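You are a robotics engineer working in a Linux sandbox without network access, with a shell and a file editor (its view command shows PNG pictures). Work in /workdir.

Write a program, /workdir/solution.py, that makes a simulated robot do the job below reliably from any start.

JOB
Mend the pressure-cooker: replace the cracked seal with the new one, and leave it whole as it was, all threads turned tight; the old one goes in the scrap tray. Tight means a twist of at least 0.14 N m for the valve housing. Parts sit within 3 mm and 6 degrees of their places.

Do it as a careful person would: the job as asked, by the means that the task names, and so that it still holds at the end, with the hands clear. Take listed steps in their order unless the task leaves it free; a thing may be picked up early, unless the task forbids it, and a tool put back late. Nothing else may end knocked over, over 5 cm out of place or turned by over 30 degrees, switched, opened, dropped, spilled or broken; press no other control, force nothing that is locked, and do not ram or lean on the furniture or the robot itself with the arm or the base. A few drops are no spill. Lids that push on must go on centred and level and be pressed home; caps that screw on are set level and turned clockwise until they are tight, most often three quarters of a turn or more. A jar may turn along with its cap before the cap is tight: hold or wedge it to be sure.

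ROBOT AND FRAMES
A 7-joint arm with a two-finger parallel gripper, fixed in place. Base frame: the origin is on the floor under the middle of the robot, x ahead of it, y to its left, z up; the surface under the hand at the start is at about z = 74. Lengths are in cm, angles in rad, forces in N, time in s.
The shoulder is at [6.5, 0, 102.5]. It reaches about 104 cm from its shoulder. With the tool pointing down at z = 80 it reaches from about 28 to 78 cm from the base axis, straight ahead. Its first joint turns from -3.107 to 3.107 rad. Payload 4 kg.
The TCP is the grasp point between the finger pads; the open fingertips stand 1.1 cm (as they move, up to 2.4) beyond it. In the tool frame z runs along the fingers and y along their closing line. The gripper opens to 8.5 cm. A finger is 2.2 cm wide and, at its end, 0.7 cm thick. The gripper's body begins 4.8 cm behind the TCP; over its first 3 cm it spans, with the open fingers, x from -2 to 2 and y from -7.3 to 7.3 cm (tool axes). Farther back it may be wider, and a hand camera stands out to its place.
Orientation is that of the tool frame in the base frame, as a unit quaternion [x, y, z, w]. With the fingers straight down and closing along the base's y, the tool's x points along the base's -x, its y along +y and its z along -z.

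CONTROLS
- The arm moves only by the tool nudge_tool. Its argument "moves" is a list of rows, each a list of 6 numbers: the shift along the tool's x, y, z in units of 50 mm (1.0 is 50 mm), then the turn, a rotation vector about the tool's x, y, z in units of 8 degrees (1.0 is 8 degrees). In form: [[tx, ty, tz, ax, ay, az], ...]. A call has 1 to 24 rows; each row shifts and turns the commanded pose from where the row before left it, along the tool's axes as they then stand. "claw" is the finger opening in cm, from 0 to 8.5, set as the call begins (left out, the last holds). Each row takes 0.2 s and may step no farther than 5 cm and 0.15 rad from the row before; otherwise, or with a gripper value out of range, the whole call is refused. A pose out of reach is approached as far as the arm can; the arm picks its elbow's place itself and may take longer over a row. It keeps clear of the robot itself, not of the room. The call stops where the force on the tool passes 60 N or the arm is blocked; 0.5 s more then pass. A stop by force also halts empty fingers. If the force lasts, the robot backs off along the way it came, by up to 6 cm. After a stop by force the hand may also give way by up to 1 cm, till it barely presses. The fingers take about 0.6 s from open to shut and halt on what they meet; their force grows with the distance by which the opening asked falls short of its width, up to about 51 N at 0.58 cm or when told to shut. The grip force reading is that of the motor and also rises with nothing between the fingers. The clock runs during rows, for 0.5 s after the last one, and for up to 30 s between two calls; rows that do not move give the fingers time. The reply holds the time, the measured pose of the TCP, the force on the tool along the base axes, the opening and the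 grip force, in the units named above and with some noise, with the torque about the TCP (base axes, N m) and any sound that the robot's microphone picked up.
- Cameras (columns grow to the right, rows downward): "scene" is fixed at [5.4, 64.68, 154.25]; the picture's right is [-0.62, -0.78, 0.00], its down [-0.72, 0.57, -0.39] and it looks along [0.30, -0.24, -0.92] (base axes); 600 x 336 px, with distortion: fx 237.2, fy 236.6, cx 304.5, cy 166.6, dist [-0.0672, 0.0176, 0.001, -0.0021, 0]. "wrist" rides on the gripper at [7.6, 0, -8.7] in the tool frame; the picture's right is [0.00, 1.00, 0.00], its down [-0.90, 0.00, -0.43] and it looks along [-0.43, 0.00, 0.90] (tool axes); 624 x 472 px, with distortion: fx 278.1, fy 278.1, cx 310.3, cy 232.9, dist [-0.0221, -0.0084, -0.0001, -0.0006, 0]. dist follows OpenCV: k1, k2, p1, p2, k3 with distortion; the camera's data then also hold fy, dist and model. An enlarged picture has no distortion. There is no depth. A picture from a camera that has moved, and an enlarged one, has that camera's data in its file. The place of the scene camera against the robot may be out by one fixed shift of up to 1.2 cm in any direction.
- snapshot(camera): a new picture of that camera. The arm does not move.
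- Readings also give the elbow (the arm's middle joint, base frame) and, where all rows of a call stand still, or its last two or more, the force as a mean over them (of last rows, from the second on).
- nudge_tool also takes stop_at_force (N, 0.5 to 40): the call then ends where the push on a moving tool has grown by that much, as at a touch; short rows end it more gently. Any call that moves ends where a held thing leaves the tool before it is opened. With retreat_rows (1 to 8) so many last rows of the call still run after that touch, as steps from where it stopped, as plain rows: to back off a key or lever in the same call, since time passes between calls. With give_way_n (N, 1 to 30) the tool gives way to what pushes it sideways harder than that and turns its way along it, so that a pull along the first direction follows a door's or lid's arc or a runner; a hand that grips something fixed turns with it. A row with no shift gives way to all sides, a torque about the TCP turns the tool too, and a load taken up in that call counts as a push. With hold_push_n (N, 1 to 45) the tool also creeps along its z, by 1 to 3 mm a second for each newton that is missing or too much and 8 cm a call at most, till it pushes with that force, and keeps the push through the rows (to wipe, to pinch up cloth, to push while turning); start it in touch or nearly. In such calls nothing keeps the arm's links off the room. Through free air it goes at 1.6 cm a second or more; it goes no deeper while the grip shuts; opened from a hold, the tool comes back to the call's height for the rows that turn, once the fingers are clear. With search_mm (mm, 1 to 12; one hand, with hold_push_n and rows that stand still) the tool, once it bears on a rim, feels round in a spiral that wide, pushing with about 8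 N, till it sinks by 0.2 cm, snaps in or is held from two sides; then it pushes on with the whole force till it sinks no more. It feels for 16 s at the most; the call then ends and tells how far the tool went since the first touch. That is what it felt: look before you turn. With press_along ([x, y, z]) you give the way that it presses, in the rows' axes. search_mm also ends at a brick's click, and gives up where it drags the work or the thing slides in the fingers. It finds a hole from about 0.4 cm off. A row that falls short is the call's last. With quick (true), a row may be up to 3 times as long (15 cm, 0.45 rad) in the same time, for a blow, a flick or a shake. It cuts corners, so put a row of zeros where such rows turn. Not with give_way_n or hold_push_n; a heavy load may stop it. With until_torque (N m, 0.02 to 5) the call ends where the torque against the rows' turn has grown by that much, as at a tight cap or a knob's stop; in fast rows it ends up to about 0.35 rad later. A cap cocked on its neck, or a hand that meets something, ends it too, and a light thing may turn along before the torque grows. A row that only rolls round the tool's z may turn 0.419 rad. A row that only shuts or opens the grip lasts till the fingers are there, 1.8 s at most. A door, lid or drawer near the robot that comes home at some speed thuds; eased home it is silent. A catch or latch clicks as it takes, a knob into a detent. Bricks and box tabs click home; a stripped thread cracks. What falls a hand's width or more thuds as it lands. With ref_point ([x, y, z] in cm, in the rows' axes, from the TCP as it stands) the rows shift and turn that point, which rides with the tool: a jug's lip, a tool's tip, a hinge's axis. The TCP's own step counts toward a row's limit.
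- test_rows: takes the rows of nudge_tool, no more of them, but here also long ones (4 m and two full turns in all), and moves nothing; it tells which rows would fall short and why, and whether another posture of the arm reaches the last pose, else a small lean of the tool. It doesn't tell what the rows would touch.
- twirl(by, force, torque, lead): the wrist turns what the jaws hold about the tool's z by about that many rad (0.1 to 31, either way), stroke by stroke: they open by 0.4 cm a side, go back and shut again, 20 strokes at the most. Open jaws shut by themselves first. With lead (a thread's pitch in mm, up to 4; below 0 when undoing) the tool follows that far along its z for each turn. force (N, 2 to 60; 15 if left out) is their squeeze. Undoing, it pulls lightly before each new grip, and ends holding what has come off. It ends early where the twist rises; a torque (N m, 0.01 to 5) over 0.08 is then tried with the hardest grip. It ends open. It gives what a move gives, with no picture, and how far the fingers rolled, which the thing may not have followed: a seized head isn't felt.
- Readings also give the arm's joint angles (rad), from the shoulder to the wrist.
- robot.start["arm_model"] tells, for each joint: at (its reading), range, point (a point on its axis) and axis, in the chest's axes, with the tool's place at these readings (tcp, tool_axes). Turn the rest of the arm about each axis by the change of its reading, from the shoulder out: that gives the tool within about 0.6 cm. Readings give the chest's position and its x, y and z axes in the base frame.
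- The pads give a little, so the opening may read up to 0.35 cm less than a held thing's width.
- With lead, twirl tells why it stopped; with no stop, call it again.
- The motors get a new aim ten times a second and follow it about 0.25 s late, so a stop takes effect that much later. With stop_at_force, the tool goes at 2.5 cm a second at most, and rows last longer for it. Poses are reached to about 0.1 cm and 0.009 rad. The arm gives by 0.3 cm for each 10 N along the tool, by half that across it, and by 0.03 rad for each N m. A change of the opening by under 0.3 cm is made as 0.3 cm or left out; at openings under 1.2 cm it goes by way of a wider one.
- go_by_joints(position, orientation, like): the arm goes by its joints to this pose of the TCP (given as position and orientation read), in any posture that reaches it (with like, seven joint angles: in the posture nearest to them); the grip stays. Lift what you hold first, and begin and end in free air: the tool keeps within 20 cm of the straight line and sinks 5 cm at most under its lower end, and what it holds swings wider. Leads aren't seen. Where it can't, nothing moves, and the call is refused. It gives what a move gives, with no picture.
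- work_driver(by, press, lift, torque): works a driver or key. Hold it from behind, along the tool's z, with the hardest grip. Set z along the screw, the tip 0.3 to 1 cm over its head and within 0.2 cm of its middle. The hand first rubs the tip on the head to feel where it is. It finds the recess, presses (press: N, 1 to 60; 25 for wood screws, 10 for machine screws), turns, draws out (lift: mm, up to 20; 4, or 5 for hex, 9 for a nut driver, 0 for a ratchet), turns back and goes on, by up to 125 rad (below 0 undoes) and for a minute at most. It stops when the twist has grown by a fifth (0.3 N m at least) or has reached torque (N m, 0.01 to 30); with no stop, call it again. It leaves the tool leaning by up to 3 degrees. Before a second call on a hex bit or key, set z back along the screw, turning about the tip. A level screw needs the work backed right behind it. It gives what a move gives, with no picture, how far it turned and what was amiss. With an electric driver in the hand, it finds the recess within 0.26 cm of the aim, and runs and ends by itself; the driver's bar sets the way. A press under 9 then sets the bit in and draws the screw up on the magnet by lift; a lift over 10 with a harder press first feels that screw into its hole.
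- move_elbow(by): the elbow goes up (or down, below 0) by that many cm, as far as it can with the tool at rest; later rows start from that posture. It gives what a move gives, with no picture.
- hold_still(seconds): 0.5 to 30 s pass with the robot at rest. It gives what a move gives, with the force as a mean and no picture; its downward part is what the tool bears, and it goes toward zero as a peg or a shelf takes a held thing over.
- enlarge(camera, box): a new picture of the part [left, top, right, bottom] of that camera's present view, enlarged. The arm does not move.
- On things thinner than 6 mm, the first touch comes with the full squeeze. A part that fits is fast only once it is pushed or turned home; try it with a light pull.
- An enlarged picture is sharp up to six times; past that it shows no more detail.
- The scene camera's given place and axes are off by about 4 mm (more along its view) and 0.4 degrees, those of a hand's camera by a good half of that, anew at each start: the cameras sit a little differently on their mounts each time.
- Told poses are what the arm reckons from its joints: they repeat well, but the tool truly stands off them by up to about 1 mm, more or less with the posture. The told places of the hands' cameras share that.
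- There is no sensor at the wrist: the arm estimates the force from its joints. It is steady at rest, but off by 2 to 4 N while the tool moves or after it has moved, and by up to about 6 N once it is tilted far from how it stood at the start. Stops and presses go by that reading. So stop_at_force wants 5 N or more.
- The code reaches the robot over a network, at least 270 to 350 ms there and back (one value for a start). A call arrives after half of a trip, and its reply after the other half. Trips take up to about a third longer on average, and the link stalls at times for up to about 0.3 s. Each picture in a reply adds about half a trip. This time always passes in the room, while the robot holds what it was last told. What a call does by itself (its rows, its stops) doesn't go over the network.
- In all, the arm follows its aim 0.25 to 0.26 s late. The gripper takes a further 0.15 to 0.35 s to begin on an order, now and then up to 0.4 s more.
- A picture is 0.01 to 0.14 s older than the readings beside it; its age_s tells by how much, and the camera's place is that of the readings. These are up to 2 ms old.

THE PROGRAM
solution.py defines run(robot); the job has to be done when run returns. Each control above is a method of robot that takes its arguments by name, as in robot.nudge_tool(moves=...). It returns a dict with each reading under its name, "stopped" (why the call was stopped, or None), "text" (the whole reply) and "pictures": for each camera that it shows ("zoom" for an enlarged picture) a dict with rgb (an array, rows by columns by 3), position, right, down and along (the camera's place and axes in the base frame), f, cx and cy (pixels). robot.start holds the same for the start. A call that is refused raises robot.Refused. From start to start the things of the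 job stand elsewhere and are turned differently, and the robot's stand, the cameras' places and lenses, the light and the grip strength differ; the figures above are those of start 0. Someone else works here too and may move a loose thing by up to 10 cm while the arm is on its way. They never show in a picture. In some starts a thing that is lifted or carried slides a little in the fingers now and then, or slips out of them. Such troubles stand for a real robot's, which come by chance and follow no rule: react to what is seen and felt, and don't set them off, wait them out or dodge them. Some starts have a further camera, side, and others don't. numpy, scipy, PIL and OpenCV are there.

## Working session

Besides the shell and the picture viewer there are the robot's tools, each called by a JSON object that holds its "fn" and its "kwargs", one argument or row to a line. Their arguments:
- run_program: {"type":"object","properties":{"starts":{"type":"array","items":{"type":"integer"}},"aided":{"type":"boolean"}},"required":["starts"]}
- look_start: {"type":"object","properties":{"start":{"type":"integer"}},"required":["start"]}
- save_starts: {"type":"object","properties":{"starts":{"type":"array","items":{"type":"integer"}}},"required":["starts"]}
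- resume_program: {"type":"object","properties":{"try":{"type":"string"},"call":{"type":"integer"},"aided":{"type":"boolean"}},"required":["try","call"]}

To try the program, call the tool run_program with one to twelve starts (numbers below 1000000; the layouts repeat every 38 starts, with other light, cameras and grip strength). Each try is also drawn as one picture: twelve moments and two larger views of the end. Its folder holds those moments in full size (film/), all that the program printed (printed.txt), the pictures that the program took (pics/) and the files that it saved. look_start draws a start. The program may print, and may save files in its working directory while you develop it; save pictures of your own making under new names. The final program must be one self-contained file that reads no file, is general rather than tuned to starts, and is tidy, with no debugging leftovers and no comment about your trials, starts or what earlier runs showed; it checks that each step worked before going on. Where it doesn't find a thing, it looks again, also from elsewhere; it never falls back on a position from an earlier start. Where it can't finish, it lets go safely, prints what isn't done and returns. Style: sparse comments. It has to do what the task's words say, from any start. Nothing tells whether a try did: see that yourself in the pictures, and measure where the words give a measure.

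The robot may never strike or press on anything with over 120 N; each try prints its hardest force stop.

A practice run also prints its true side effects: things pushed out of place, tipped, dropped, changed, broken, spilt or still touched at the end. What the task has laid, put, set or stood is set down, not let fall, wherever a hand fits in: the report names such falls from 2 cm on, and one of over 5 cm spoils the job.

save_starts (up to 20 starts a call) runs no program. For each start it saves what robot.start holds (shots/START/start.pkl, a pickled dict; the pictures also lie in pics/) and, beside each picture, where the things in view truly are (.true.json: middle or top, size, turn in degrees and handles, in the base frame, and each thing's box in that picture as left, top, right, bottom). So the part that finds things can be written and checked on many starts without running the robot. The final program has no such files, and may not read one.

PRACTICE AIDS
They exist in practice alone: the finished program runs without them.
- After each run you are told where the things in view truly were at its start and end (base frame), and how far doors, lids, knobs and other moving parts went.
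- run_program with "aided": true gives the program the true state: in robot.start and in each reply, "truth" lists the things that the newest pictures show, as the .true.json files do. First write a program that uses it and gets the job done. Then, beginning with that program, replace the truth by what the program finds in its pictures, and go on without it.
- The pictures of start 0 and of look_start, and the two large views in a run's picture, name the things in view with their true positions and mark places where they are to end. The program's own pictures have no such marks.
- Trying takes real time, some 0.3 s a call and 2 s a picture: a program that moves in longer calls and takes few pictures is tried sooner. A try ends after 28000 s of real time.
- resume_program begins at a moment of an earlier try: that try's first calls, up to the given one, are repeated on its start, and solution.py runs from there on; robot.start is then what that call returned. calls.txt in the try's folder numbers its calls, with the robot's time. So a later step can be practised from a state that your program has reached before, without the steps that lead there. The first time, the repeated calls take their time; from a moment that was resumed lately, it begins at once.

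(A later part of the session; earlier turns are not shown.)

```bash
cd /workdir/dev && cat job.py
```

```text
class Mender:
    def __init__(self, robot):
        self.arm = Arm(robot)
        self.eyes, self.room = Eyes(self.arm), Room()
        self.valve = self.tray = self.hold = None
        self.stack = [OLD_SEAL, PLUNGER, HOUSING, HOOD]    # what is seated on the valve
        self.places = {}                                   # where the other parts were last
        self.blocked = []                                  # places where a part could not be set down
        self.done = set()

    def work(self):
        self.persist(self.find_cooker, 3)
        self.persist(self.calibrate, 4)
        self.places[NEW_SEAL] = self.persist(lambda: self.search(NEW_SEAL), 2)
        while self.stack:
            part = self.stack.pop()
            self.places[part] = Pose(at(self.valve, part.seat))
            self.persist(lambda: self.clear_away(part), 6)
        self.done.add(OLD_SEAL)
        for part in (NEW_SEAL, PLUNGER, HOUSING, HOOD):
            self.persist(lambda: self.fit(part), 7)
            self.done.add(part)
        self.persist(self.check_scrap, 4)

    def persist(self, step, tries):
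        for left in range(tries, 0, -1):
            try:
                return step()
            except Trouble as trouble:
                if left == 1:
                    raise
                print(f"Trying again: {trouble}.")
                self.back_off()

    def back_off(self):
        arm = self.arm
        if self.hold:
            part = self.hold.part
            self.places[part] = Pose(self.ground(arm.p))
            if not self.holding(part):
                self.hold = None
        if not self.hold and arm.p[2] < CLEAR and arm.state["grasp_force"] > 2.5:
            arm.grip(min(arm.gap + 1.5, 8.5))
        arm.rise(self.carry_height())

    def let_go(self):
        """Leave nothing in the hand, and the hand clear of everything."""
        for step in (self.back_off, self.put_down, self.back_off, self.put_down, lambda: self.arm.rise(104)):
            try:
                if self.hold or step != self.put_down:
                    step()
            except Trouble as trouble:
                print(f"While letting go: {trouble}.")

    # Moving about

    def carry_height(self):
        return CLEAR - (self.hold.lowest(self.arm.R) if self.hold else -2.4)

    def hop(self, p, R, **options):
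        """Up, across over the valve's top, and down."""
        arm = self.arm
        if apart(arm.p, p) > 1.5 or Rotation.from_matrix(arm.R.T @ R).magnitude() > 0.4:
            above = at(p, max(p[2], self.carry_height()))
            arm.rise(self.carry_height())
            arm.travel(above, arm.lean_out(above, R), **options)
        if np.linalg.norm(arm.p - p) > 0.4 or options:
            arm.travel(p, R, **options)

    def ground(self, p):
        r = apart(p, self.valve)
        if r < 10.7:
            return at(p, np.interp(r, *LID_PROFILE))
        return at(p, TRAY_FLOOR if self.tray is not None and apart(p, self.tray) < 4.5 else TABLE)

    def on_valve(self, pose, part):
        middle = pose.point(part.shape.height / 2)
        return apart(middle, self.valve) < 1.5 and middle[2] > SPIGOT_FOOT

    def crowding(self, p, R, part, pose):
        """How many points of the open hand may be inside something."""
        half, tip = part.opening / 2, tip_reach(part.opening)
        fingers = [(x, s * (half + 1.3), z) for x in (-1.4, 1.4) for s in (-1, 1) for z in (tip - 1, tip - 3)]
        points = p + np.r_[fingers, HAND] @ R.T
        taken = ~self.room.free(points) & (apart(points, pose.foot) > part.shape.radius + 1.5)
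        solid = (points[:, 2] < TABLE + 0.1) | (
            (apart(points, self.valve) < 11.3) & (points[:, 2] < LID_RIM + 1)) | (
            (apart(points, self.valve) < 3.5) & (points[:, 2] < CLEAR - 1.5))
        for other, place in self.places.items():
            if other is not part and other not in self.stack:
                solid |= (apart(points, place.foot) < other.shape.radius + 1) & (
                    points[:, 2] < place.foot[2] + other.shape.height + 1)
        return taken.sum() + 10 * solid.sum()

    # Looking

    def survey(self, bearing):
        """Look down on the table from high up. Returns the picture, and whether the cooker is in it."""
        arm = self.arm
        arm.rise(104)
        if abs(arm.bearing(arm.p)) > SIDE:
            p = at(arm.shoulder + apart(arm.p, arm.shoulder) * heading(0.9 * np.sign(arm.p[1])), arm.p[2])
            arm.swing_to(p, arm.lean_out(p, arm.facing(p)))
        p = at(arm.shoulder + 52 * heading(bearing), 114)
        arm.swing_to(p, arm.facing(p, lean=0.25))
        arm.nudge([STILL], **({} if self.hold else {"claw": 8.5}))
        view = self.eyes.picture()
        lid = spot_lid([view], arm.shoulder)
        if lid.score > 0.55 and (self.valve is None or apart(lid.foot, self.valve) > 1.5):
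            self.valve = at(refine(view, LID, lid, leeway(0.3), grains=(0.3,)).foot, 0)
        tray, whole = spot_tray(view)
        if whole or self.tray is None:
            self.tray = tray
        self.room.add(view, p if self.valve is None else self.valve)
        return view, lid.score > 0.55

    def survey_round(self, near):
        bearing = np.clip(self.arm.bearing(near), 0.05 - SIDE, SIDE - 0.05)
        for aside in (0.0, -0.45, 0.45, -0.9, 0.9):
            if abs(bearing + aside) < SIDE:
                yield self.survey(bearing + aside)

    def find_cooker(self):
        cameras = self.arm.robot.start["pictures"]
        fixed = [View(self.arm.call("snapshot", camera=name)["pictures"][name]) for name in cameras if name != "wrist"]
        near = spot_lid(fixed, self.arm.shoulder).foot if self.valve is None else self.valve
        if not any(found for _, found in self.survey_round(near)):
            raise Trouble("the cooker is not to be seen")
        for view in fixed:
            self.room.add(view, self.valve)

    def calibrate(self):
        """Find the camera's true place on the hand from three views of the hood."""
        arm, equations, seen = self.arm, [], []
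        self.eyes.shift = np.zeros(3)
        for roll in (-1.9, 1.9, 0.0):
            p, guess = at(self.valve, 96), Pose(at(self.valve, HOOD.seat))
            self.hop(p, arm.lean_out(p, arm.facing(p, roll), STRETCH + 0.7))
            arm.nudge([STILL] * 2)
            view = self.eyes.zoom(HOOD.shape.hull(guess, 1.8))
            rough = best_fit(view, HOOD.shape, [Pose(guess.foot + z * UP) for z in (0, -0.4, 0.4)], 1.6,
                             leeway(0.15, 0.2))
            pose = refine(view, HOOD.shape, rough, leeway(0.05, 0.1), grains=(0.04, 0.02))
            if pose.score < GOOD:
                self.find_cooker()
                raise Trouble("the hood is not where it seemed")
            equations.append(np.hstack([-view.R, np.eye(3)[:, :2]]))
            seen.append(pose.foot - HOOD.seat * UP)
            if len(seen) == 1:
                self.valve = at(pose.foot, 0)
        equations, seen = np.vstack(equations), np.concatenate(seen)
        solution = np.linalg.lstsq(equations, seen, rcond=None)[0]
        if np.abs(equations @ solution - seen).max() > 0.15:
            raise Trouble("the views of the hood disagree")
        self.eyes.shift, self.valve = solution[:3], at(solution[3:], 0)

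    def attitudes(self, part, place):
        """The ways in which a part can have come to rest about this place."""
        shape = part.shape
        if apart(place, self.valve) < 2.0:
            axes = [UP, *(unit(UP + lean) for lean in circle(0.35, 6))]
            return [Pose(at(self.valve, z + shape.height / 2) - axis * shape.height / 2, axis)
                    for z in np.arange(part.seat, part.seat + 2.5, 0.6) for axis in axes]
        floor = self.ground(place)
        poses = [Pose(floor)]
        if shape is not RING:
            slope = part.sag
            poses.append(Pose(floor + shape.height * UP, -UP))
            for way in circle(1.0, 12):
                axis = way * np.cos(slope) - UP * np.sin(slope)
                poses.append(Pose(floor + shape.radius * np.cos(slope) * UP - way * shape.height / 2, axis))
        return poses

    def examine(self, part, guesses, span, slack):
        """The part's pose in a close picture, or None if it is not there."""
        view = self.eyes.zoom(np.concatenate([part.shape.hull(guess, span) for guess in guesses]))
        if self.on_valve(guesses[0], part):
            self.hide_behind_valve(view, self.valve)
        pose = best_fit(view, part.shape, guesses, span, slack)
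        return pose if self.genuine(view, part, pose) else None

    def examine_seated(self, part, span):
        """Fit the whole valve with this part on it. Returns the part's own pose, or None if it is not there."""
        shape, guess = valve_shape([*self.stack, part]), Pose(at(self.valve, SPIGOT_FOOT))
        view = self.eyes.zoom(shape.hull(guess, span))
        middle = at(best_fit(view, shape, [guess], span, leeway(0.1)).foot, 0)
        self.hide_behind_valve(view, middle)
        pose = refine(view, part.shape, Pose(at(middle, part.seat)), leeway(0.05, 0.1, 0.03), (0.05, 0.03, 0.02))
        half = part.shape.height / 2
        if (self.genuine(view, part, pose, GOOD - 0.08) and pose.tilt < 0.1
                and np.abs(pose.point(half) - at(middle, part.seat + half)).max() < 0.28):
            self.valve = middle
            return Pose(at(middle, part.seat), score=pose.score)
        return None

    def review(self, part, pose, span):
        """Look again at a part whose pose is roughly known."""
        if pose.tilt < 1e-3 and pose.foot[2] == part.seat:
            return self.examine_seated(part, span)
        level = pose.tilt < 1e-3 and pose.foot[2] <= TRAY_FLOOR
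        return self.examine(part, [pose], span, leeway(0.1) if level else leeway(0.1, 0.15, 0.06))

    def hide_behind_valve(self, view, middle):
        below = valve_shape(self.stack)
        view.blockers.append(lambda points: below.holds(Pose(at(middle, SPIGOT_FOOT)), points))

    @staticmethod
    def genuine(view, part, pose, least=GOOD):
        if part.shape is RING:
            face = pose.point(0.9) + circle(0.95) @ turn_by(swing(UP, pose.axis)).T
            red, green, _ = np.median(view.colours(face), 0)
            if green > 0.9 * red or (green < 0.55 * red) != (part is NEW_SEAL):
                return False
        return pose.score > least

    def search(self, part):
        """Look for a part on the table, in the tray and on the cooker, from one side after another."""
        near = self.places[part].foot if part in self.places else self.valve
        others = [pose.foot for other, pose in self.places.items() if other is not part and other not in self.stack]
        for view, _ in self.survey_round(near):
            suspects = [(place, 1.6) for place in self.room.oddments(view, near)[:8]
                        if apart(place, self.valve) > 10.7 and all(apart(place, other) > 1.5 for other in others)]
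            suspects.insert(1, (self.valve, 0.5))
            suspects += [(self.valve + way, 4.0) for way in circle(6.5, 6)]
            suspects += [] if self.tray is None else [(self.tray, 5.5)]
            for place, span in suspects:
                if view.shows(self.ground(place)):
                    pose = self.examine(part, self.attitudes(part, place), span, leeway(0.15, 0.2, 0.08))
                    if pose:
                        return pose
        raise Trouble(f"the {part.name} is not to be seen")

    def find(self, part):
        """Hover over a part and see exactly where it is."""
        guess = self.places[part]
        for _ in range(4):
            guess = self.settled(part, guess)
            p, R = self.grasp(part, guess)
            above = at(p, max(p[2] + 2.5, 96)) if self.on_valve(guess, part) else p + 6 * UP
            self.hop(above, R, claw=part.opening)
            self.arm.nudge([STILL])
            pose = self.review(part, guess, 1.5)
            if pose and apart(pose.foot, guess.foot) < 0.8:
                self.places[part] = pose
                return pose
            guess = pose or self.examine(part, self.attitudes(part, guess.foot), 2.0, leeway(0.15, 0.2, 0.08))
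            guess = self.places[part] = guess or self.search(part)
        raise Trouble(f"the {part.name} does not show clearly")

    def settled(self, part, pose):
        """A part that seems to stand on the table, in the tray or on its seat does so exactly."""
        middle = pose.point(part.shape.height / 2)
        if self.on_valve(pose, part):
            seated = pose.tilt < 0.1 and abs(pose.foot[2] - part.seat) < 0.2
            return Pose(at(self.valve, part.seat)) if seated else pose
        floor = self.ground(middle)
        return Pose(floor) if pose.tilt < 0.25 and floor[2] < LID_RIM and abs(pose.foot[2] - floor[2]) < 1 else pose

    def sight_valve(self, height):
        """With a part in hand, see where the valve is from a little way back."""
        arm, shape = self.arm, valve_shape(self.stack)
        for _ in range(3):
            back = self.valve - 3.0 * heading(arm.bearing(self.valve))
            p, R = self.carrying_to(at(back, height))
            self.hop(p, R)
            arm.nudge([STILL])
            guess = Pose(at(self.valve, SPIGOT_FOOT))
            view = self.eyes.zoom(shape.hull(guess, 1.0))
            held = self.hold.pose(view.p, view.R)
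            view.blockers.append(lambda points: self.hold.part.shape.holds(held, points))
            pose = best_fit(view, shape, [guess], 1.2, leeway(0.1))
            if pose.score < GOOD - 0.1:
                self.find_cooker()
                continue
            self.valve = at(pose.foot, 0)
            if apart(pose.foot, guess.foot) < 0.6:
                return
        raise Trouble("the valve does not look as it should")

    def sight_tray(self):
        for attempt in range(4):
            if self.tray is None or attempt == 2:
                self.tray = None
                if not any(self.tray is not None for _ in self.survey_round(self.valve)):
                    break
            self.hop(*self.eyes.vantage(self.tray, 32))
            tray, whole = spot_tray(self.eyes.picture())
            self.tray = tray
            if whole:
                return
        raise Trouble("the scrap tray is not to be seen")

    # Taking and putting

    def grasp(self, part, pose):
        """The tool pose for gripping a part, turned so that the hand has room."""
        arm, mounted = self.arm, self.on_valve(pose, part)
        tips = part.depth - tip_reach(part.width)
        bite = (part.shape.height - tips) / 2
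        # Pulling upward far out takes more than the shoulder has, unless the hand leans outward.
        limit = 60 if mounted and part.shape in (RING, HOOD.shape) else STRETCH
        over_valve = at(self.valve, CLEAR - 1.3 + part.depth)
        options = []
        for roll in [0.0] if mounted else np.arange(-2.0, 2.1, 0.4):
            for lean in np.arange(0, 0.7, 0.02):
                R = arm.facing(pose.foot, roll, lean)
                p = (pose.point(tips + bite) + (0.5 if mounted else 1.1) * np.sin(lean) * UP
                     - (tip_reach(part.width) - bite) * R[:, 2])
                if (arm.stretch(p, R) < limit and arm.stretch(p + 6 * UP, R) < STRETCH + 0.7
                        and arm.stretch(over_valve, arm.facing(over_valve, 0, lean)) < STRETCH + 0.7):
                    cost = 0 if mounted else self.crowding(p, R, part, pose) + 10 * abs(roll) + 20 * lean
                    options.append((cost, roll, p, R))
                    break
        if not options:
            raise Trouble(f"the {part.name} is out of reach")
        return min(options, key=lambda option: option[:2])[2:]

    def holding(self, part):
        return abs(self.arm.gap - part.width) < 0.4 and self.arm.state["grasp_force"] > 2.5

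    def follow(self):
        """Make sure of the held part, and of how it sits in the fingers."""
        part = self.hold.part
        if not self.holding(part):
            raise Trouble(f"the {part.name} has slipped out")
        return self.hold.follow()

    def reach_round(self, part, pose):
        """Bring the open fingers round a part and see that it is still there."""
        p, R = self.grasp(part, pose)
        self.hop(at(p, self.arm.p[2]), R)
        if self.arm.line(p, R, step=0.5, stop_at_force=12)["stopped"]:
            raise Trouble(f"something is in the way of the {part.name}")
        self.arm.settle(p, R, 0.1)
        seen = self.review(part, pose, 0.6)
        if not seen:
            raise Trouble(f"the {part.name} is not between the fingers")
        if apart(seen.foot, pose.foot) > 0.15:
            self.arm.settle(p + seen.foot - pose.foot, R, 0.1)
        self.places[part] = seen
        return seen

    def take(self, part, pose):
        arm, mounted = self.arm, self.on_valve(pose, part)
        pose = self.reach_round(part, pose)
        if mounted and part is HOUSING:
            pose = self.unscrew(pose)
        else:
            weight = arm.load()[0][2]
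            arm.grip(part.claw if not mounted else min(part.claw, 1.9))
            if not self.holding(part):
                arm.grip(part.opening)
                raise Trouble(f"the fingers missed the {part.name}")
        self.hold = Hold(part, pose, self.eyes)
        start = arm.p
        if mounted and part is not HOUSING:
            arm.line(start + 1.5 * UP, step=0.15)
            if arm.load()[0][2] < weight - 9 or arm.p[2] < start[2] + 0.8:
                arm.line(start, step=0.3, stop_at_force=30)
                arm.grip(part.opening)
                self.hold = None
                raise Trouble(f"the {part.name} does not come off")
        arm.rise(self.carry_height() if mounted else start[2] + 3)
        self.follow()

    def carrying_to(self, foot):
        """The tool pose that stands the held part upright with its foot here."""
        arm, hold = self.arm, self.hold
        R = arm.facing(foot, lean=np.arctan2(hold.axis[0], -hold.axis[2]))
        return foot - hold.pose(np.zeros(3), R).foot, R

    def lower(self, height, spare=0.8):
        """Let the held part down till it bears. Returns how far above that height it is then."""
        arm, hold = self.arm, self.hold
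        for _ in range(2):
            arm.line(at(arm.p, height - spare - hold.lowest(arm.R)), step=0.3, stop_at_force=6)
            self.follow()
            above = arm.p[2] + hold.lowest(arm.R) - height
            if above < 0.3:
                break
        return above

    def release(self, clear):
        arm, part = self.arm, self.hold.part
        self.places[part] = self.hold.pose(arm.p, arm.R)
        arm.grip(min(part.opening, arm.gap + 1.6))
        self.hold = None
        arm.rise(arm.p[2] + clear)

    def free_spot(self, part):
        """A roomy place on the table, near the cooker and in easy reach."""
        cells = at(self.valve, TABLE) + grid(60, 1.0)
        room = ndimage.distance_transform_edt(self.room.free(cells))
        away, reach = apart(cells, self.valve), apart(cells, self.arm.shoulder)
        aside = np.abs(np.arctan2(*(cells - self.arm.shoulder).T[1::-1])).T
        short = [10 - room, 21 - away, reach - 64, 39 - reach, 30 * (aside - SIDE)]
        short += [11 - apart(cells, pose.foot) for other, pose in self.places.items()
                  if other is not part and other not in self.stack]
        short += [8 - apart(cells, place) for place in self.blocked]
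        cost = away + 10 * np.maximum(short, 0).sum(0) + 1000 * (room < 4)
        return cells.reshape(-1, 3)[cost.argmin()]

    def put_down(self):
        arm, part = self.arm, self.hold.part
        if part is OLD_SEAL:
            self.sight_tray()
        spot = self.tray if part is OLD_SEAL else self.free_spot(part)
        p, R = self.carrying_to(spot)
        R = arm.lean_out(p + 3 * UP, R)
        p = at(spot - self.hold.pose(np.zeros(3), R).foot, spot[2] - self.hold.lowest(R))
        self.hop(p + 3 * UP, R)
        self.follow()
        arm.line(at(p, spot[2] + 0.7 - self.hold.lowest(R)), R, step=0.5, stop_at_force=10)
        if self.lower(spot[2]) > 1.2:
            self.blocked.append(spot)
            raise Trouble(f"the {part.name} met something above the table")
        self.release(6)
        self.places[part] = Pose(at(self.places[part].foot, spot[2]))

    def clear_away(self, part):
        """Bring a part from wherever it is to stand on the table, or the cracked seal into the tray."""
        for _ in range(4):
            if self.hold:
                self.put_down()
            pose = self.find(part)
            if part is OLD_SEAL and self.in_tray(pose):
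                return pose
            if part is not OLD_SEAL and pose.tilt < 0.1 and pose.foot[2] < TRAY_FLOOR + 0.3:
                return pose
            self.take(part, pose)
        raise Trouble(f"the {part.name} does not stay where it is put")

    def in_tray(self, pose):
        if pose.foot[2] > TRAY_FLOOR + 1:
            return False
        around = at(pose.foot, TRAY_FLOOR) + circle(2.2)
        hue, colour, _ = self.eyes.zoom(around).hues(around).T
        return np.mean((np.abs(hue - 26) < 10) & (colour > 90)) > 0.6

    def check_scrap(self):
        if self.hold is None:
            self.hop(*self.eyes.vantage(self.places[OLD_SEAL].foot, 34))
            pose = self.examine(OLD_SEAL, [self.places[OLD_SEAL]], 2.0, leeway(0.1, 0.1))
            if pose and self.in_tray(pose):
                return
        self.done.discard(OLD_SEAL)
        self.clear_away(OLD_SEAL)
        self.done.add(OLD_SEAL)

    # The valve

    def regrip(self, roll):
        """Open, swing the wrist back, and take the housing again."""
        arm = self.arm
        arm.grip(5.2)
        arm.roll(arm.roll_now() - roll)
        arm.settle(at(self.valve, 90.4), arm.facing(self.valve, roll))
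        arm.grip(0)
        if not self.holding(HOUSING):
            arm.grip(HOUSING.opening)
            raise Trouble("the fingers missed the housing")

    def unscrew(self, pose):
        arm, height = self.arm, pose.foot[2]
        for _ in range(12):
            self.regrip(-STROKE / 2)
            arm.roll(-STROKE, lead=PITCH)
            height = min(height + PITCH * STROKE / (2 * np.pi), THREAD_START + 0.1)
            if height > THREAD_START - 0.05:
                start = arm.p
                if not arm.line(start + 1.2 * UP, step=0.2, stop_at_force=7)["stopped"]:
                    return Pose(at(self.valve, height + arm.p[2] - start[2]))
                arm.line(start)
        arm.grip(HOUSING.opening)
        raise Trouble("the housing does not come undone")

    def screw(self):
        """Turn the housing till the twist rises, and again rises at once."""
        arm, turned, stop = self.arm, 0.0, -np.inf
        self.regrip(STROKE / 2)
        while turned < 30:
            if arm.roll_now() < 0.7 - STROKE / 2:
                self.regrip(STROKE / 2)
            before, near_end = arm.roll_now(), turned > 13
            reply = arm.roll(min(before + STROKE / 2, 2.8 if near_end else STROKE), 0.12 if near_end else 0.24,
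                             PITCH, until_torque=0.3)
            turned += max(before - arm.roll_now(), 0.05)
            if reply["stopped"] and turned - stop < 0.6:
                break
            stop = turned if reply["stopped"] else -np.inf
        arm.grip(HOUSING.opening)
        if not 15 < turned < 30:
            raise Trouble("the housing does not get tight" if turned > 15 else "the housing jams on its thread")

    def press(self, gap, top, force):
        """Push straight down with the fingertips. Returns the height at which they came to bear."""
        arm = self.arm
        p = at(self.valve, top + tip_reach(gap) + 0.35)
        R = arm.lean_out(p, arm.facing(p), STRETCH + 0.9)
        arm.line(p + 0.5 * UP, R, claw=gap)
        arm.settle(p, R)
        for push in (12, force):
            # The arm gives way outward under load; pressing a little inward makes up for it.
            arm.nudge([STILL] * 8, hold_push_n=push, press_along=[-0.15, 0.0, 1.0])
        height = arm.p[2] - tip_reach(gap)
        arm.rise(96)
        return height

    def offer(self, part, rest):
        """Carry the held part to the valve and let it down to where it rests by itself."""
        arm, top = self.arm, SPIGOT_FOOT + valve_shape(self.stack).height
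        self.sight_valve(max(top + 1.5, 92.5))
        for height in (top + 1.5, top + 0.4):
            if not self.follow() or abs(self.hold.slide) > 0.9:
                raise Trouble(f"the {part.name} has shifted in the fingers")
            p, R = self.carrying_to(at(self.valve, height))
            arm.line(p, R)
        arm.settle(p, R, 0.05)
        if part is NEW_SEAL:
            self.follow()
            arm.line(self.carrying_to(at(self.valve, rest))[0], R, stop_at_force=8)
        elif self.lower(rest) > 0.35:
            raise Trouble(f"the {part.name} does not go down onto the valve")

    def fit(self, part):
        arm = self.arm
        self.take(part, self.clear_away(part))
        self.offer(part, {NEW_SEAL: SPIGOT_TOP - 0.15, HOUSING: THREAD_START}.get(part, part.seat))
        if part is HOUSING:
            self.hold, self.places[part] = None, Pose(at(self.valve, part.seat))
            self.screw()
        else:
            self.release(3 if part is not HOOD else 5)
        if part is NEW_SEAL:
            perched = self.examine(part, [Pose(at(self.valve, SPIGOT_TOP - 0.25))], 0.5, leeway(0.1, 0.2, 0.1))
            if not perched or perched.tilt > 0.3 or apart(perched.point(0.45), self.valve) > 0.5:
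                raise Trouble("the new seal does not sit on the spigot")
            if not any(self.press(1.5, perched.point(0.9)[2] + perched.tilt, 42) < part.seat + 1.2 for _ in range(2)):
                raise Trouble("the new seal does not go home")
        if part is HOOD:
            arm.heard = ""
            for force in (42, 45):
                if "snap" not in arm.heard:
                    self.press(3.0, part.seat + part.shape.height + 0.2, force)
            if "snap" not in arm.heard:
                raise Trouble("the hood did not click")
        self.check_seat(part)
        self.stack.append(part)

    def check_seat(self, part):
        arm, p = self.arm, at(self.valve, 96)
        arm.rise(96)
        self.hop(p, arm.lean_out(p, arm.facing(p), STRETCH + 0.7), claw=max(part.opening, 5.0))
        arm.nudge([STILL])
        if not self.examine_seated(part, 1.5):
            raise Trouble(f"the {part.name} is not seated")


def run(robot):
    mender = Mender(robot)
    try:
        mender.work()
    except Trouble as trouble:
        print(f"Stopped: {trouble}.")
    mender.let_go()
    if OLD_SEAL not in mender.done:
        print("Not done: the cracked seal is not in the scrap tray.")
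    for part in (NEW_SEAL, PLUNGER, HOUSING, HOOD):
        if part not in mender.done:
            print(f"Not done: the {part.name} has not been fitted.")
```

```bash
cd /workdir/dev && cat see.py eyes.py hook.py; cat sm.sh hl.sh lg.sh dv.sh mk.sh
```

```text
class View:
    """A picture with its camera."""

    def __init__(self, picture):
        self.rgb = np.ascontiguousarray(picture["rgb"], np.uint8)
        self.eye = np.array(picture["position"], float)
        self.axes = np.array([picture[k] for k in ("right", "down", "along")], float)
        self.focal = np.array([picture["f"], picture.get("fy", picture["f"])], float)
        self.middle = np.array([picture["cx"], picture["cy"]], float)
        self.dist = picture.get("dist")
        self.size = np.array(self.rgb.shape[1::-1])
        self.fields = {}
        self.blockers = []    # tests for points inside things that stand in the way

    def project(self, points):
        local = (points - self.eye) @ self.axes.T
        xy = local[..., :2] / np.maximum(local[..., 2:], 1e-3)
        if self.dist is not None:
            k1, k2, p1, p2, k3 = self.dist
            x, y = xy[..., 0], xy[..., 1]
            r2 = np.minimum(x * x + y * y, 3.0)
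            scale = 1 + r2 * (k1 + r2 * (k2 + r2 * k3))
            bend = np.where(r2 < 3.0, 1.0, 0.0)
            xy = np.stack([x * scale + bend * (2 * p1 * x * y + p2 * (r2 + 2 * x * x)),
                           y * scale + bend * (2 * p2 * x * y + p1 * (r2 + 2 * y * y))], -1)
        return self.middle + self.focal * xy

    def sample(self, image, pixels):
        flat = np.clip(pixels, -9, 9999).astype(np.float32).reshape(-1, pixels.shape[-2], 2)
        return cv2.remap(image, flat, None, cv2.INTER_LINEAR).reshape(pixels.shape[:-1] + image.shape[2:])

    def shows(self, points):
        pixels = self.project(points)
        return np.all((pixels > 2) & (pixels < self.size - 3), -1)

    def colours(self, points):
        return self.sample(self.rgb, self.project(points))

    def hues(self, points):
        colours = self.colours(points)
        return cv2.cvtColor(colours.reshape(-1, 1, 3), cv2.COLOR_RGB2HSV).reshape(colours.shape).astype(float)

    def pixels_per_cm(self, point):
        return self.focal[0] / max((point - self.eye) @ self.axes[2], 1.0)

    def field(self, level):
        """Edge directions as doubled angles, made independent of contrast."""
        if level not in self.fields:
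            image = self.rgb.astype(np.float32)
            for _ in range(level):
                image = cv2.pyrDown(image)
            image = cv2.GaussianBlur(image, (0, 0), 0.7 if level else 1.0)
            gx, gy = (cv2.Scharr(image, -1, *d, scale=1 / 32) for d in ((1, 0), (0, 1)))
            xx, yy, xy = (gx * gx).sum(-1), (gy * gy).sum(-1), (gx * gy).sum(-1)
            energy = cv2.GaussianBlur(xx + yy, (0, 0), 2.0)
            floor = 3 * np.percentile(energy, 30) + 0.6 * 2 ** level
            field = np.dstack([xx - yy, 2 * xy]) / (0.5 * (energy + xx + yy) + floor)[..., None]
            self.fields[level] = cv2.GaussianBlur(field.astype(np.float32), (0, 0), 0.6)
        return self.fields[level]

    def edge_match(self, points, tangents, grain):
        """Per point, about 1 where the picture has an edge along the tangent; grain is in cm."""
        density = self.pixels_per_cm(points.reshape(-1, 3)[::97].mean(0))
        level = int(np.clip(np.round(np.log2(density * grain)), 0, 4))
        pixels = self.project(points)
        dx, dy = np.moveaxis(self.project(points + 0.01 * tangents) - pixels, -1, 0)
        found = self.sample(self.field(level), pixels / 2 ** level)
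        return (found[..., 0] * (dy * dy - dx * dx) - found[..., 1] * 2 * dx * dy) / (dx * dx + dy * dy + 1e-12)


class Pose:
    """Where a turned part is: the middle of its foot and its axis."""

    def __init__(self, foot, axis=UP, score=0.0):
        self.foot, self.axis, self.score = np.array(foot, float), unit(axis), score

    def point(self, height):
        return self.foot + height * self.axis

    @property
    def tilt(self):
        return np.arccos(np.clip(self.axis[2], -1, 1))


class Shape:
    """A solid of revolution, given as rings (inner radius, outer radius, from, to) and the rims that show."""

    def __init__(self, rings, rims):
        self.rings, self.rims = np.array(rings, float), np.array(rims, float)
        self.radius, self.height = self.rings[:, 1].max(), self.rings[:, 3].max()

    def carrying(self, other, height):
        return Shape([*self.rings, *(other.rings + [0, 0, height, height])],
                     [*self.rims, *(other.rims + [0, height])])

    def holds(self, pose, points, skin=0.04):
        h = (points - pose.foot) @ pose.axis
        r = np.linalg.norm(points - pose.foot - h[..., None] * pose.axis, axis=-1)
        inside = np.zeros(h.shape, bool)
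        for r0, r1, h0, h1 in self.rings:
            inside |= (r >= r0 + skin * (r0 > 0)) & (r < r1 - skin) & (h > h0 + 0.01) & (h < h1 - 0.01)
        return inside

    def skin(self):
        """The same solid with rims all over its walls and tops."""
        walls = [(r1, h) for _, r1, h0, h1 in self.rings for h in np.arange(h0, h1, 0.04)]
        tops = [(r, h1) for r0, r1, _, h1 in self.rings for r in np.arange(r0 + 0.04, r1, 0.04)]
        return Shape(self.rings, walls + tops)

    def hull(self, pose, margin=0.0):
        turn = turn_by(swing(UP, pose.axis * np.sign(pose.axis[2] + 1e-9)))
        return np.concatenate([pose.point(h) + circle(r + margin) @ turn.T
                               for _, r, h0, h1 in self.rings for h in (h0, h1)])

    def outline(self, pose, view, count):
        """Points and tangents of the edges that the view can show."""
        sight = view.eye - pose.foot
        side = unit(np.cross(pose.axis, sight) + 1e-9)
        front = np.cross(side, pose.axis)
        spacing = (2 * np.pi * np.sqrt(self.rims[:, 0] * self.radius).sum() + 2 * self.height) / count
        points, tangents = [], []
        for r, h in self.rims:
            n = int(2 * np.pi * np.sqrt(r * self.radius) / spacing) + 2
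            angle = (np.arange(n)[:, None] + 0.5) * 2 * np.pi / n
            points.append(pose.point(h) + r * (np.cos(angle) * front + np.sin(angle) * side))
            tangents.append(np.cos(angle) * side - np.sin(angle) * front)
        for _, r, h0, h1 in self.rings:
            h = np.arange(h0 + spacing / 2, h1, spacing)[:, None]
            cosine = r / max(sight @ front, 1e-6)
            for sign in (-1, 1) if cosine < 0.8 else ():
                points.append(pose.point(h) + r * (cosine * front + sign * np.sqrt(1 - cosine ** 2) * side))
                tangents.append(0 * h + pose.axis)
        points, tangents = np.concatenate(points), np.concatenate(tangents)
        rays = (view.eye - points) / np.linalg.norm(view.eye - points, axis=1, keepdims=True)
        way = points + np.geomspace(0.08, 7.0, 26)[:, None, None] * rays
        covered = self.holds(pose, way)
        for blocker in view.blockers:
            covered |= blocker(way)
        seen = ~covered.any(0)
        return points[seen], tangents[seen]


def scan(view, shape, pose, shifts, grain):
    """How well the shape fits the picture at each of these shifts from the pose."""
    points, tangents = shape.outline(pose, view, 140)
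    if len(points) < 8:
        return np.zeros(len(shifts))
    return np.concatenate([view.edge_match(points + shifts[i:i + 2000, None], tangents, grain).mean(1)
                           for i in range(0, len(shifts), 2000)])


def refine(view, shape, pose, slack, grains=(0.08, 0.04, 0.02)):
    """Best fit near a pose. Each row of slack is a shift and a turn by which the pose may well be off."""
    rng, slack = np.random.default_rng(0), np.array(slack, float)
    pivot, n = pose.point(shape.height / 2), len(slack)
    mean, cover = np.zeros(n), np.eye(n)

    def moved(step):
        turn = turn_by(step[3:])
        return Pose(pivot + step[:3] + turn @ (pose.foot - pivot), turn @ pose.axis)

    best = pose
    for grain in grains:
        points, tangents = shape.outline(best, view, 300)
        if len(points) < 20:
            return Pose(pose.foot, pose.axis)
        now = mean @ slack
        back = turn_by(now[3:])
        points, tangents = (points - pivot - now[:3]) @ back, tangents @ back
        for _ in range(6):
            tries = mean + rng.standard_normal((160, n)) @ np.linalg.cholesky(cover + 1e-9 * np.eye(n)).T
            tries[0] = mean
            steps = tries @ slack
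            turns = turn_by(steps[:, 3:]).transpose(0, 2, 1)
            scores = view.edge_match(points @ turns + pivot + steps[:, None, :3], tangents @ turns, grain).mean(1)
            top = np.argsort(0.004 * (tries ** 2).sum(1) - scores)[:20]
            weights = np.log(21 / np.arange(1, 21))
            weights /= weights.sum()
            off = tries[top] - mean
            cover = 0.15 * cover + 0.85 * (weights * off.T) @ off
            mean = mean + weights @ off
        best = moved(mean @ slack)
        best.score = scores[top[0]]
        cover = 2 * cover
    return best


def leeway(across, up=0.0, tilt=0.0):
    return [row for row in np.diag([across, across, up, tilt, tilt, tilt]) if row.any()]


def best_fit(view, shape, guesses, span, slack):
    """Search round each guess, then refine the likeliest places."""
    step = max(0.1, 3.5 / view.pixels_per_cm(guesses[0].foot), span / 25)
    shifts, peaks = grid(span, step).reshape(-1, 3), []
    for guess in guesses:
        scores = scan(view, shape, guess, shifts, 0.8 * step)
        for _ in range(3):
            i = scores.argmax()
            peaks.append(Pose(guess.foot + shifts[i], guess.axis, scores[i]))
            scores[apart(shifts, shifts[i]) < 2.5 * step] = -1
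    peaks.sort(key=lambda peak: -peak.score)
    peaks = peaks[:2 + len(guesses) // 3] + guesses[:1]
    fits = [refine(view, shape, peak, slack) for peak in peaks]
    return max(fits, key=lambda fit: fit.score)


class Eyes:
    """The hand camera."""

    def __init__(self, arm):
        self.arm = arm
        self.lens = View(arm.state["pictures"]["wrist"])    # in the tool frame
        self.lens.eye, self.lens.axes = (self.lens.eye - arm.p) @ arm.R, self.lens.axes @ arm.R
        self.shift = np.zeros(3)                            # its true place less the told one

    def placed(self, picture):
        view, gap = View(picture), self.arm.gap
        view.R = view.axes.T @ self.lens.axes
        view.p = view.eye - view.R @ self.lens.eye
        view.eye += view.R @ self.shift

        def in_fingers(points):
            x, y, z = np.moveaxis((points - view.p) @ view.R, -1, 0)
            out, back = np.abs(y) - gap / 2, tip_reach(gap) - 0.2 - z
            return (np.abs(x) < 1.15) & (out > 0) & (back > 0) & (out < np.where(back < 3.7, 0.85, 3.0))

        view.blockers.append(in_fingers)
        return view

    def picture(self):
        return self.placed(self.arm.call("snapshot", camera="wrist")["pictures"]["wrist"])

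    def zoom(self, points):
        pixels, size = self.lens.project((points - self.arm.p) @ self.arm.R), self.lens.size
        low, high = np.clip(pixels.min(0), 0, size), np.clip(pixels.max(0), 0, size)
        extent = np.floor(size * np.clip(((high - low + 8) / size).max(), 0.17, 1.0))
        corner = np.floor(np.clip((low + high - extent) / 2, 0, size - extent))
        box = [int(v) for v in (*corner, *(corner + extent))]
        return self.placed(self.arm.call("enlarge", camera="wrist", box=box)["pictures"]["zoom"])

    def vantage(self, point, distance):
        """A tool pose from which this point shows clear of the fingers."""
        ray = self.lens.eye + distance * unit([-0.14, 0.0, 1.0])
        for lean in np.arange(0, 1.0, 0.02):
            R = self.arm.facing(point, lean=lean)
            p = point - R @ ray
            if self.arm.stretch(p, R) < STRETCH:
                break
        return p, R


class Hold:
    """A part in the fingers; foot and axis are in the tool frame."""

    def __init__(self, part, pose, eyes):
        arm, centred = eyes.arm, np.array([1.0, 0.0, 1.0])
        self.part, self.eyes, self.slide = part, eyes, 0.0
        self.foot, self.axis = (pose.foot - arm.p) @ arm.R * centred, unit(pose.axis @ arm.R * centred)
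        view = self.look()
        points = (part.shape.skin().outline(self.pose(view.p, view.R), view, 4000)[0] - view.p) @ view.R
        self.points = points[np.abs(points[:, 1]) < 0.4 * arm.gap]
        self.marks = self.edges(view, self.points)

    def pose(self, p, R):
        return Pose(p + R @ (self.foot + [0, 0, self.slide]), R @ self.axis)

    def look(self):
        arm = self.eyes.arm
        return self.eyes.zoom(self.part.shape.hull(Pose(arm.p + arm.R @ self.foot, arm.R @ self.axis), 0.9))

    @staticmethod
    def edges(view, points):
        return view.sample(view.field(1), view.project(view.p + points @ view.R.T) / 2)

    def follow(self):
        """Measure how far the part has slid along the fingers. False if it no longer looks as it did."""
        slides = np.arange(-1.2, 2.0, 0.03)
        now = self.edges(self.look(), self.points + slides[:, None, None] * UP)
        match = (now * self.marks).sum((1, 2)) / np.sqrt((now ** 2).sum((1, 2)) * (self.marks ** 2).sum() + 1e-9)
        best = np.argmax(match - 0.03 * np.abs(slides - self.slide))
        if match[best] < 0.36:
            return False
        self.slide = slides[best]
        return True

    def lowest(self, R):
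        """Height of the lowest point of part and fingers against the TCP."""
        tips = np.array([[x, 0.0, tip_reach(self.eyes.arm.gap)] for x in (-1.1, 1.1)]) @ R.T
        return min(self.part.shape.hull(self.pose(np.zeros(3), R))[:, 2].min(), tips[:, 2].min())


class Room:
    """What the pictures tell about the table: whatever lies before bare table in one of them is free."""

    def __init__(self):
        self.views = []

    def add(self, view, cooker):
        near = np.concatenate([at(cooker, TABLE) + circle(r, 60) for r in (15, 18, 21, 24, 27)])
        hues = view.hues(near)[view.shows(near)]
        hues = hues[hues[:, 1] > 40]
        view.bare = np.zeros(view.rgb.shape[:2], np.uint8)
        if len(hues) > 20:
            hue, colour, light = np.median(hues, 0)
            hsv = cv2.cvtColor(cv2.blur(view.rgb, (3, 3)), cv2.COLOR_RGB2HSV)
            view.bare = cv2.inRange(hsv, (hue - 15, 0.55 * colour, 0.3 * light), (hue + 15, 255, 255))
        self.views.append(view)

    def free(self, points, views=None):
        return np.any([view.sample(view.bare, view.project(points)) > 200 for view in views or self.views], 0)

    def oddments(self, view, near):
        """Places of small things that stand out from the table in this view, the likeliest first."""
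        cells = at(near, TABLE + 1) + grid(60, 0.4)
        bare = self.free(cells, [view])
        disc = cv2.getStructuringElement(cv2.MORPH_ELLIPSE, (21, 21))
        small = cv2.morphologyEx(np.uint8(~bare), cv2.MORPH_TOPHAT, disc)
        labels, count = ndimage.label(ndimage.binary_opening(small, np.ones((3, 3))))
        found = []
        for label in range(1, count + 1):
            blob = labels == label
            around = bare[ndimage.binary_dilation(blob, iterations=3) & ~blob].mean()
            if blob.sum() > 12 and around > 0.3:
                middle = cells[blob].mean(0)
                found.append((apart(middle, near) - 40 * around, label, middle))
        return [middle for _, _, middle in sorted(found)]


def spot_lid(views, shoulder):
    places = at(shoulder, LID_RIM) + grid(85, 0.7).reshape(-1, 3)
    places = places[np.abs(apart(places, shoulder) - 55) < 30]
    scores = sum(np.maximum(scan(view, LID, Pose(places[0]), places - places[0], 0.4), 0) ** 2 for view in views)
    return Pose(places[scores.argmax()], score=np.sqrt(scores.max()))


def spot_tray(view):
    """The middle of the yellow tray, and whether all of it shows."""
    cells = at(view.eye, TABLE + 2.3) + grid(70, 0.4)
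    hue, colour, light = np.moveaxis(view.hues(cells), -1, 0)
    labels, _ = ndimage.label(ndimage.binary_closing((np.abs(hue - 26) < 9) & (colour > 100) & (light > 60)))
    sizes = np.bincount(labels.ravel()) * 0.4 ** 2
    for label in np.argsort(np.abs(sizes - 130))[:4]:
        if label and 35 < sizes[label] < 220:
            middle, sides, _ = cv2.minAreaRect(np.float32(cells[labels == label][:, :2]))
            if max(sides) < 17:
                return at(middle, TRAY_FLOOR), min(sides) > 8.8 and max(sides) > 11.8
    return None, False


import pickle, time, traceback
LOG = open('log.txt', 'w')
def log(*a): print(*a, file=LOG, flush=True)
TR, REC, NOW = {}, [], [0.0]
TN = {'cracked seal': 'cracked seal', 'new seal': 'new seal', 'plunger': 'valve plunger', 'housing': 'valve housing', 'hood': 'steam hood'}
def f2(v): return np.round(v, 2).tolist()
def show(x):
    if isinstance(x, Pose): return f'Pose({f2(x.foot)} tilt {np.degrees(x.tilt):.0f} s={x.score:.2f})'
    if isinstance(x, Part): return x.name
    if isinstance(x, np.ndarray): return str(f2(x)) if x.size < 5 else 'arr'
    if isinstance(x, (list, tuple)): return '[' + ','.join(show(y) for y in x[:2]) + ('..' if len(x) > 2 else '') + ']'
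    if isinstance(x, float): return '%.2f' % x
    return str(x)[:40]
_call = Arm.call
def call(self, control, **args):
    r = _call(self, control, **args)
    for t in r.get('truth', []) or []: TR[t['name']] = dict(t, t=NOW[0])
    if 'position' in r:
        NOW[0] = r['clock']
        std = ('joints allow','stopped','mean force','clock','position','orientation','wrist_force','ft_torque','finger_gap','grasp_force','joint angles','elbow','chest position','chest axes')
        extra = [l[:110] for l in r['text'].split('\n') if l and not l.startswith(std)]
        a = {k: (f2(v) if isinstance(v, float) else v) for k, v in args.items() if k not in ('moves', 'press_along', 'orientation', 'like')}
        log(f"  t={r['clock']} {control[:5]}{len(args.get('moves',[]))} {a or ''} p={r['position']} F={r['wrist_force']} Tz={r['ft_torque'][2]} gap={r['finger_gap']} g={r['grasp_force']} j={np.round(r['joint angles'],2).tolist()} {(r['stopped'] or '')[:200]} {extra or ''}")
    return r
Arm.call = call
_placed = Eyes.placed
def placed(self, picture):
    v = _placed(self, picture); v.n = len(REC)
    q = dict(picture); q['rgb'] = cv2.imencode('.jpg', picture['rgb'][:, :, ::-1], [1, 95])[1]
    REC.append(dict(pic=q, p=v.p, R=v.R, eye=v.eye.copy(), gap=self.arm.gap, t=NOW[0], fits=[], truth=dict(TR)))
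    return v
Eyes.placed = placed
_best = best_fit
def best_fit(view, shape, guesses, span, slack):
    t = time.process_time(); f = _best(view, shape, guesses, span, slack)
    REC[view.n]['fits'].append((shape.rings, shape.rims, f.foot, f.axis, f.score))
    log(f'   fit pic{view.n} n={len(guesses)} span={span} {show(f)} d={f2(f.foot - guesses[0].foot)} cpu={time.process_time() - t:.1f}')
    return f
def traced(cls, name, entry=True):
    fn = getattr(cls, name)
    def wrapper(self, *a, **k):
        if entry: log(f'# t={NOW[0]} {name}', *map(show, a))
        try: out = fn(self, *a, **k)
        except Trouble as e:
            if not getattr(e, 'logged', 0): log(f'## t={NOW[0]} TROUBLE in {name}: {e}'); e.logged = 1
            raise
        more = ''
        if name.startswith('examine') and out and TN[a[0].name] in TR:
            t = TR[TN[a[0].name]]; more = f"err={f2(out.point(a[0].shape.height / 2) - t['centre'])} ttilt={t.get('tilt')}"
        if name == 'calibrate': more = f'shift={f2(self.eyes.shift)} valve={f2(self.valve)}'
        if name == 'sight_valve': more = f'valve={f2(self.valve)}'
        if name == 'sight_tray': more = f'tray={f2(self.tray)}'
        if cls is Hold: more = f'slide={self.slide:.2f} foot={f2(self.foot)} axis={f2(self.axis)}'
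        if name == 'grasp': out_ = [out[0], np.array(self.arm.split(*out)[1]), np.linalg.norm(self.arm.split(*out)[0])]; more = ' '.join(map(show, out_))
        if (out is not None and name != 'grasp') or more or name.startswith('examine'): log(f'#   {name} -> {show(out) if name != "grasp" else ""} {more}')
        return out
    setattr(cls, name, wrapper)
for n in 'find_cooker calibrate search find sight_valve sight_tray take put_down unscrew screw press offer fit check_seat check_scrap back_off survey lower clear_away'.split(): traced(Mender, n)
for n in 'examine examine_seated grasp free_spot in_tray'.split(): traced(Mender, n, False)
traced(Hold, 'follow', False)
_run = run
def run(robot):
    try: _run(robot)
    except Exception: log('## CRASH', traceback.format_exc()); print('CRASH', traceback.format_exc()[-600:])
    finally: log('## END', NOW[0]); pickle.dump(REC, open('rec.pkl', 'wb'))
#!/bin/bash
# sm.sh prefix : troubles and end time per run
for d in /workdir/runs/$1_start*; do echo "$(basename $d): $(grep -E '^## ' $d/log.txt | sed 's/^## //; s/TROUBLE in //' | cut -c1-110 | tr '\n' ';')"; done
#!/bin/bash
# hl.sh run t0 t1 : high-level log
awk -v a=$2 -v b=$3 '{if (match($0,/t=[0-9.]+/) && ($1=="#"||$1=="##"||$1~/^t=/)) t=substr($0,RSTART+2,RLENGTH-2)+0} t>=a && t<=b && !/^  t=/' /workdir/runs/$1/log.txt | sed 's/, /,/g' | cut -c1-${4:-150}
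#!/bin/bash
# lg.sh run t0 t1 : all lines
awk -v a=$2 -v b=$3 '{if (match($0,/t=[0-9.]+/) && ($1=="#"||$1=="##"||$1~/^t=/)) t=substr($0,RSTART+2,RLENGTH-2)+0} t>=a && t<=b' /workdir/runs/$1/log.txt | sed 's/ j=\[[^]]*\]//; s/stop_at_force/saf/; s/the force on the tool changed.*/F/; s/, /,/g' | cut -c1-${4:-160}
#!/bin/bash
cd /workdir/dev; ./mk.sh arm.py see.py parts.py eyes.py job.py hook.py "$@"; python3 -m pyflakes ../solution.py 2>/dev/null | head; python3 -c "import ast;ast.parse(open('/workdir/solution.py').read())"
#!/bin/bash
cd /workdir/dev; cat "$@" > /workdir/solution.py
```

```bash
cd /workdir/dev && ./sm.sh 023 | cut -c1-400
```

```text
023_start1: END 560.1;
023_start18: END 558.8;
023_start21: t=263.8 take: the fingers missed the cracked seal;t=277.7 take: the fingers missed the cracked seal;t=292.2 take: the fingers missed the cracked seal;t=305.9 take: the fingers missed the cracked seal;t=318.7 take: the fingers missed the cracked seal;t=332.9 take: the fingers missed the cracked seal;END 336.0;
023_start23: t=426.9 offer: the housing has slipped out;END 636.2;
023_start27: END 573.9;
023_start32: END 579.4;
023_start36: t=255.7 take: the fingers missed the cracked seal;t=270.0 take: the fingers missed the cracked seal;t=286.2 take: the fingers missed the cracked seal;t=299.8 take: the fingers missed the cracked seal;t=314.9 take: the fingers missed the cracked seal;t=328.4 take: the fingers missed the cracked seal;END 331.5;
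023_start7: t=382.8 offer: the plunger has slipped out;t=408.5 take: something is in the way of the plunger;t=419.3 take: something is in the way of the plunger;t=429.9 take: something is in the way of the plunger;t=440.1 take: something is in the way of the plunger;t=450.3 take: something is in the way of the plunger;t=460.6 take: something is in the way of the plunger;END 465.4;
```

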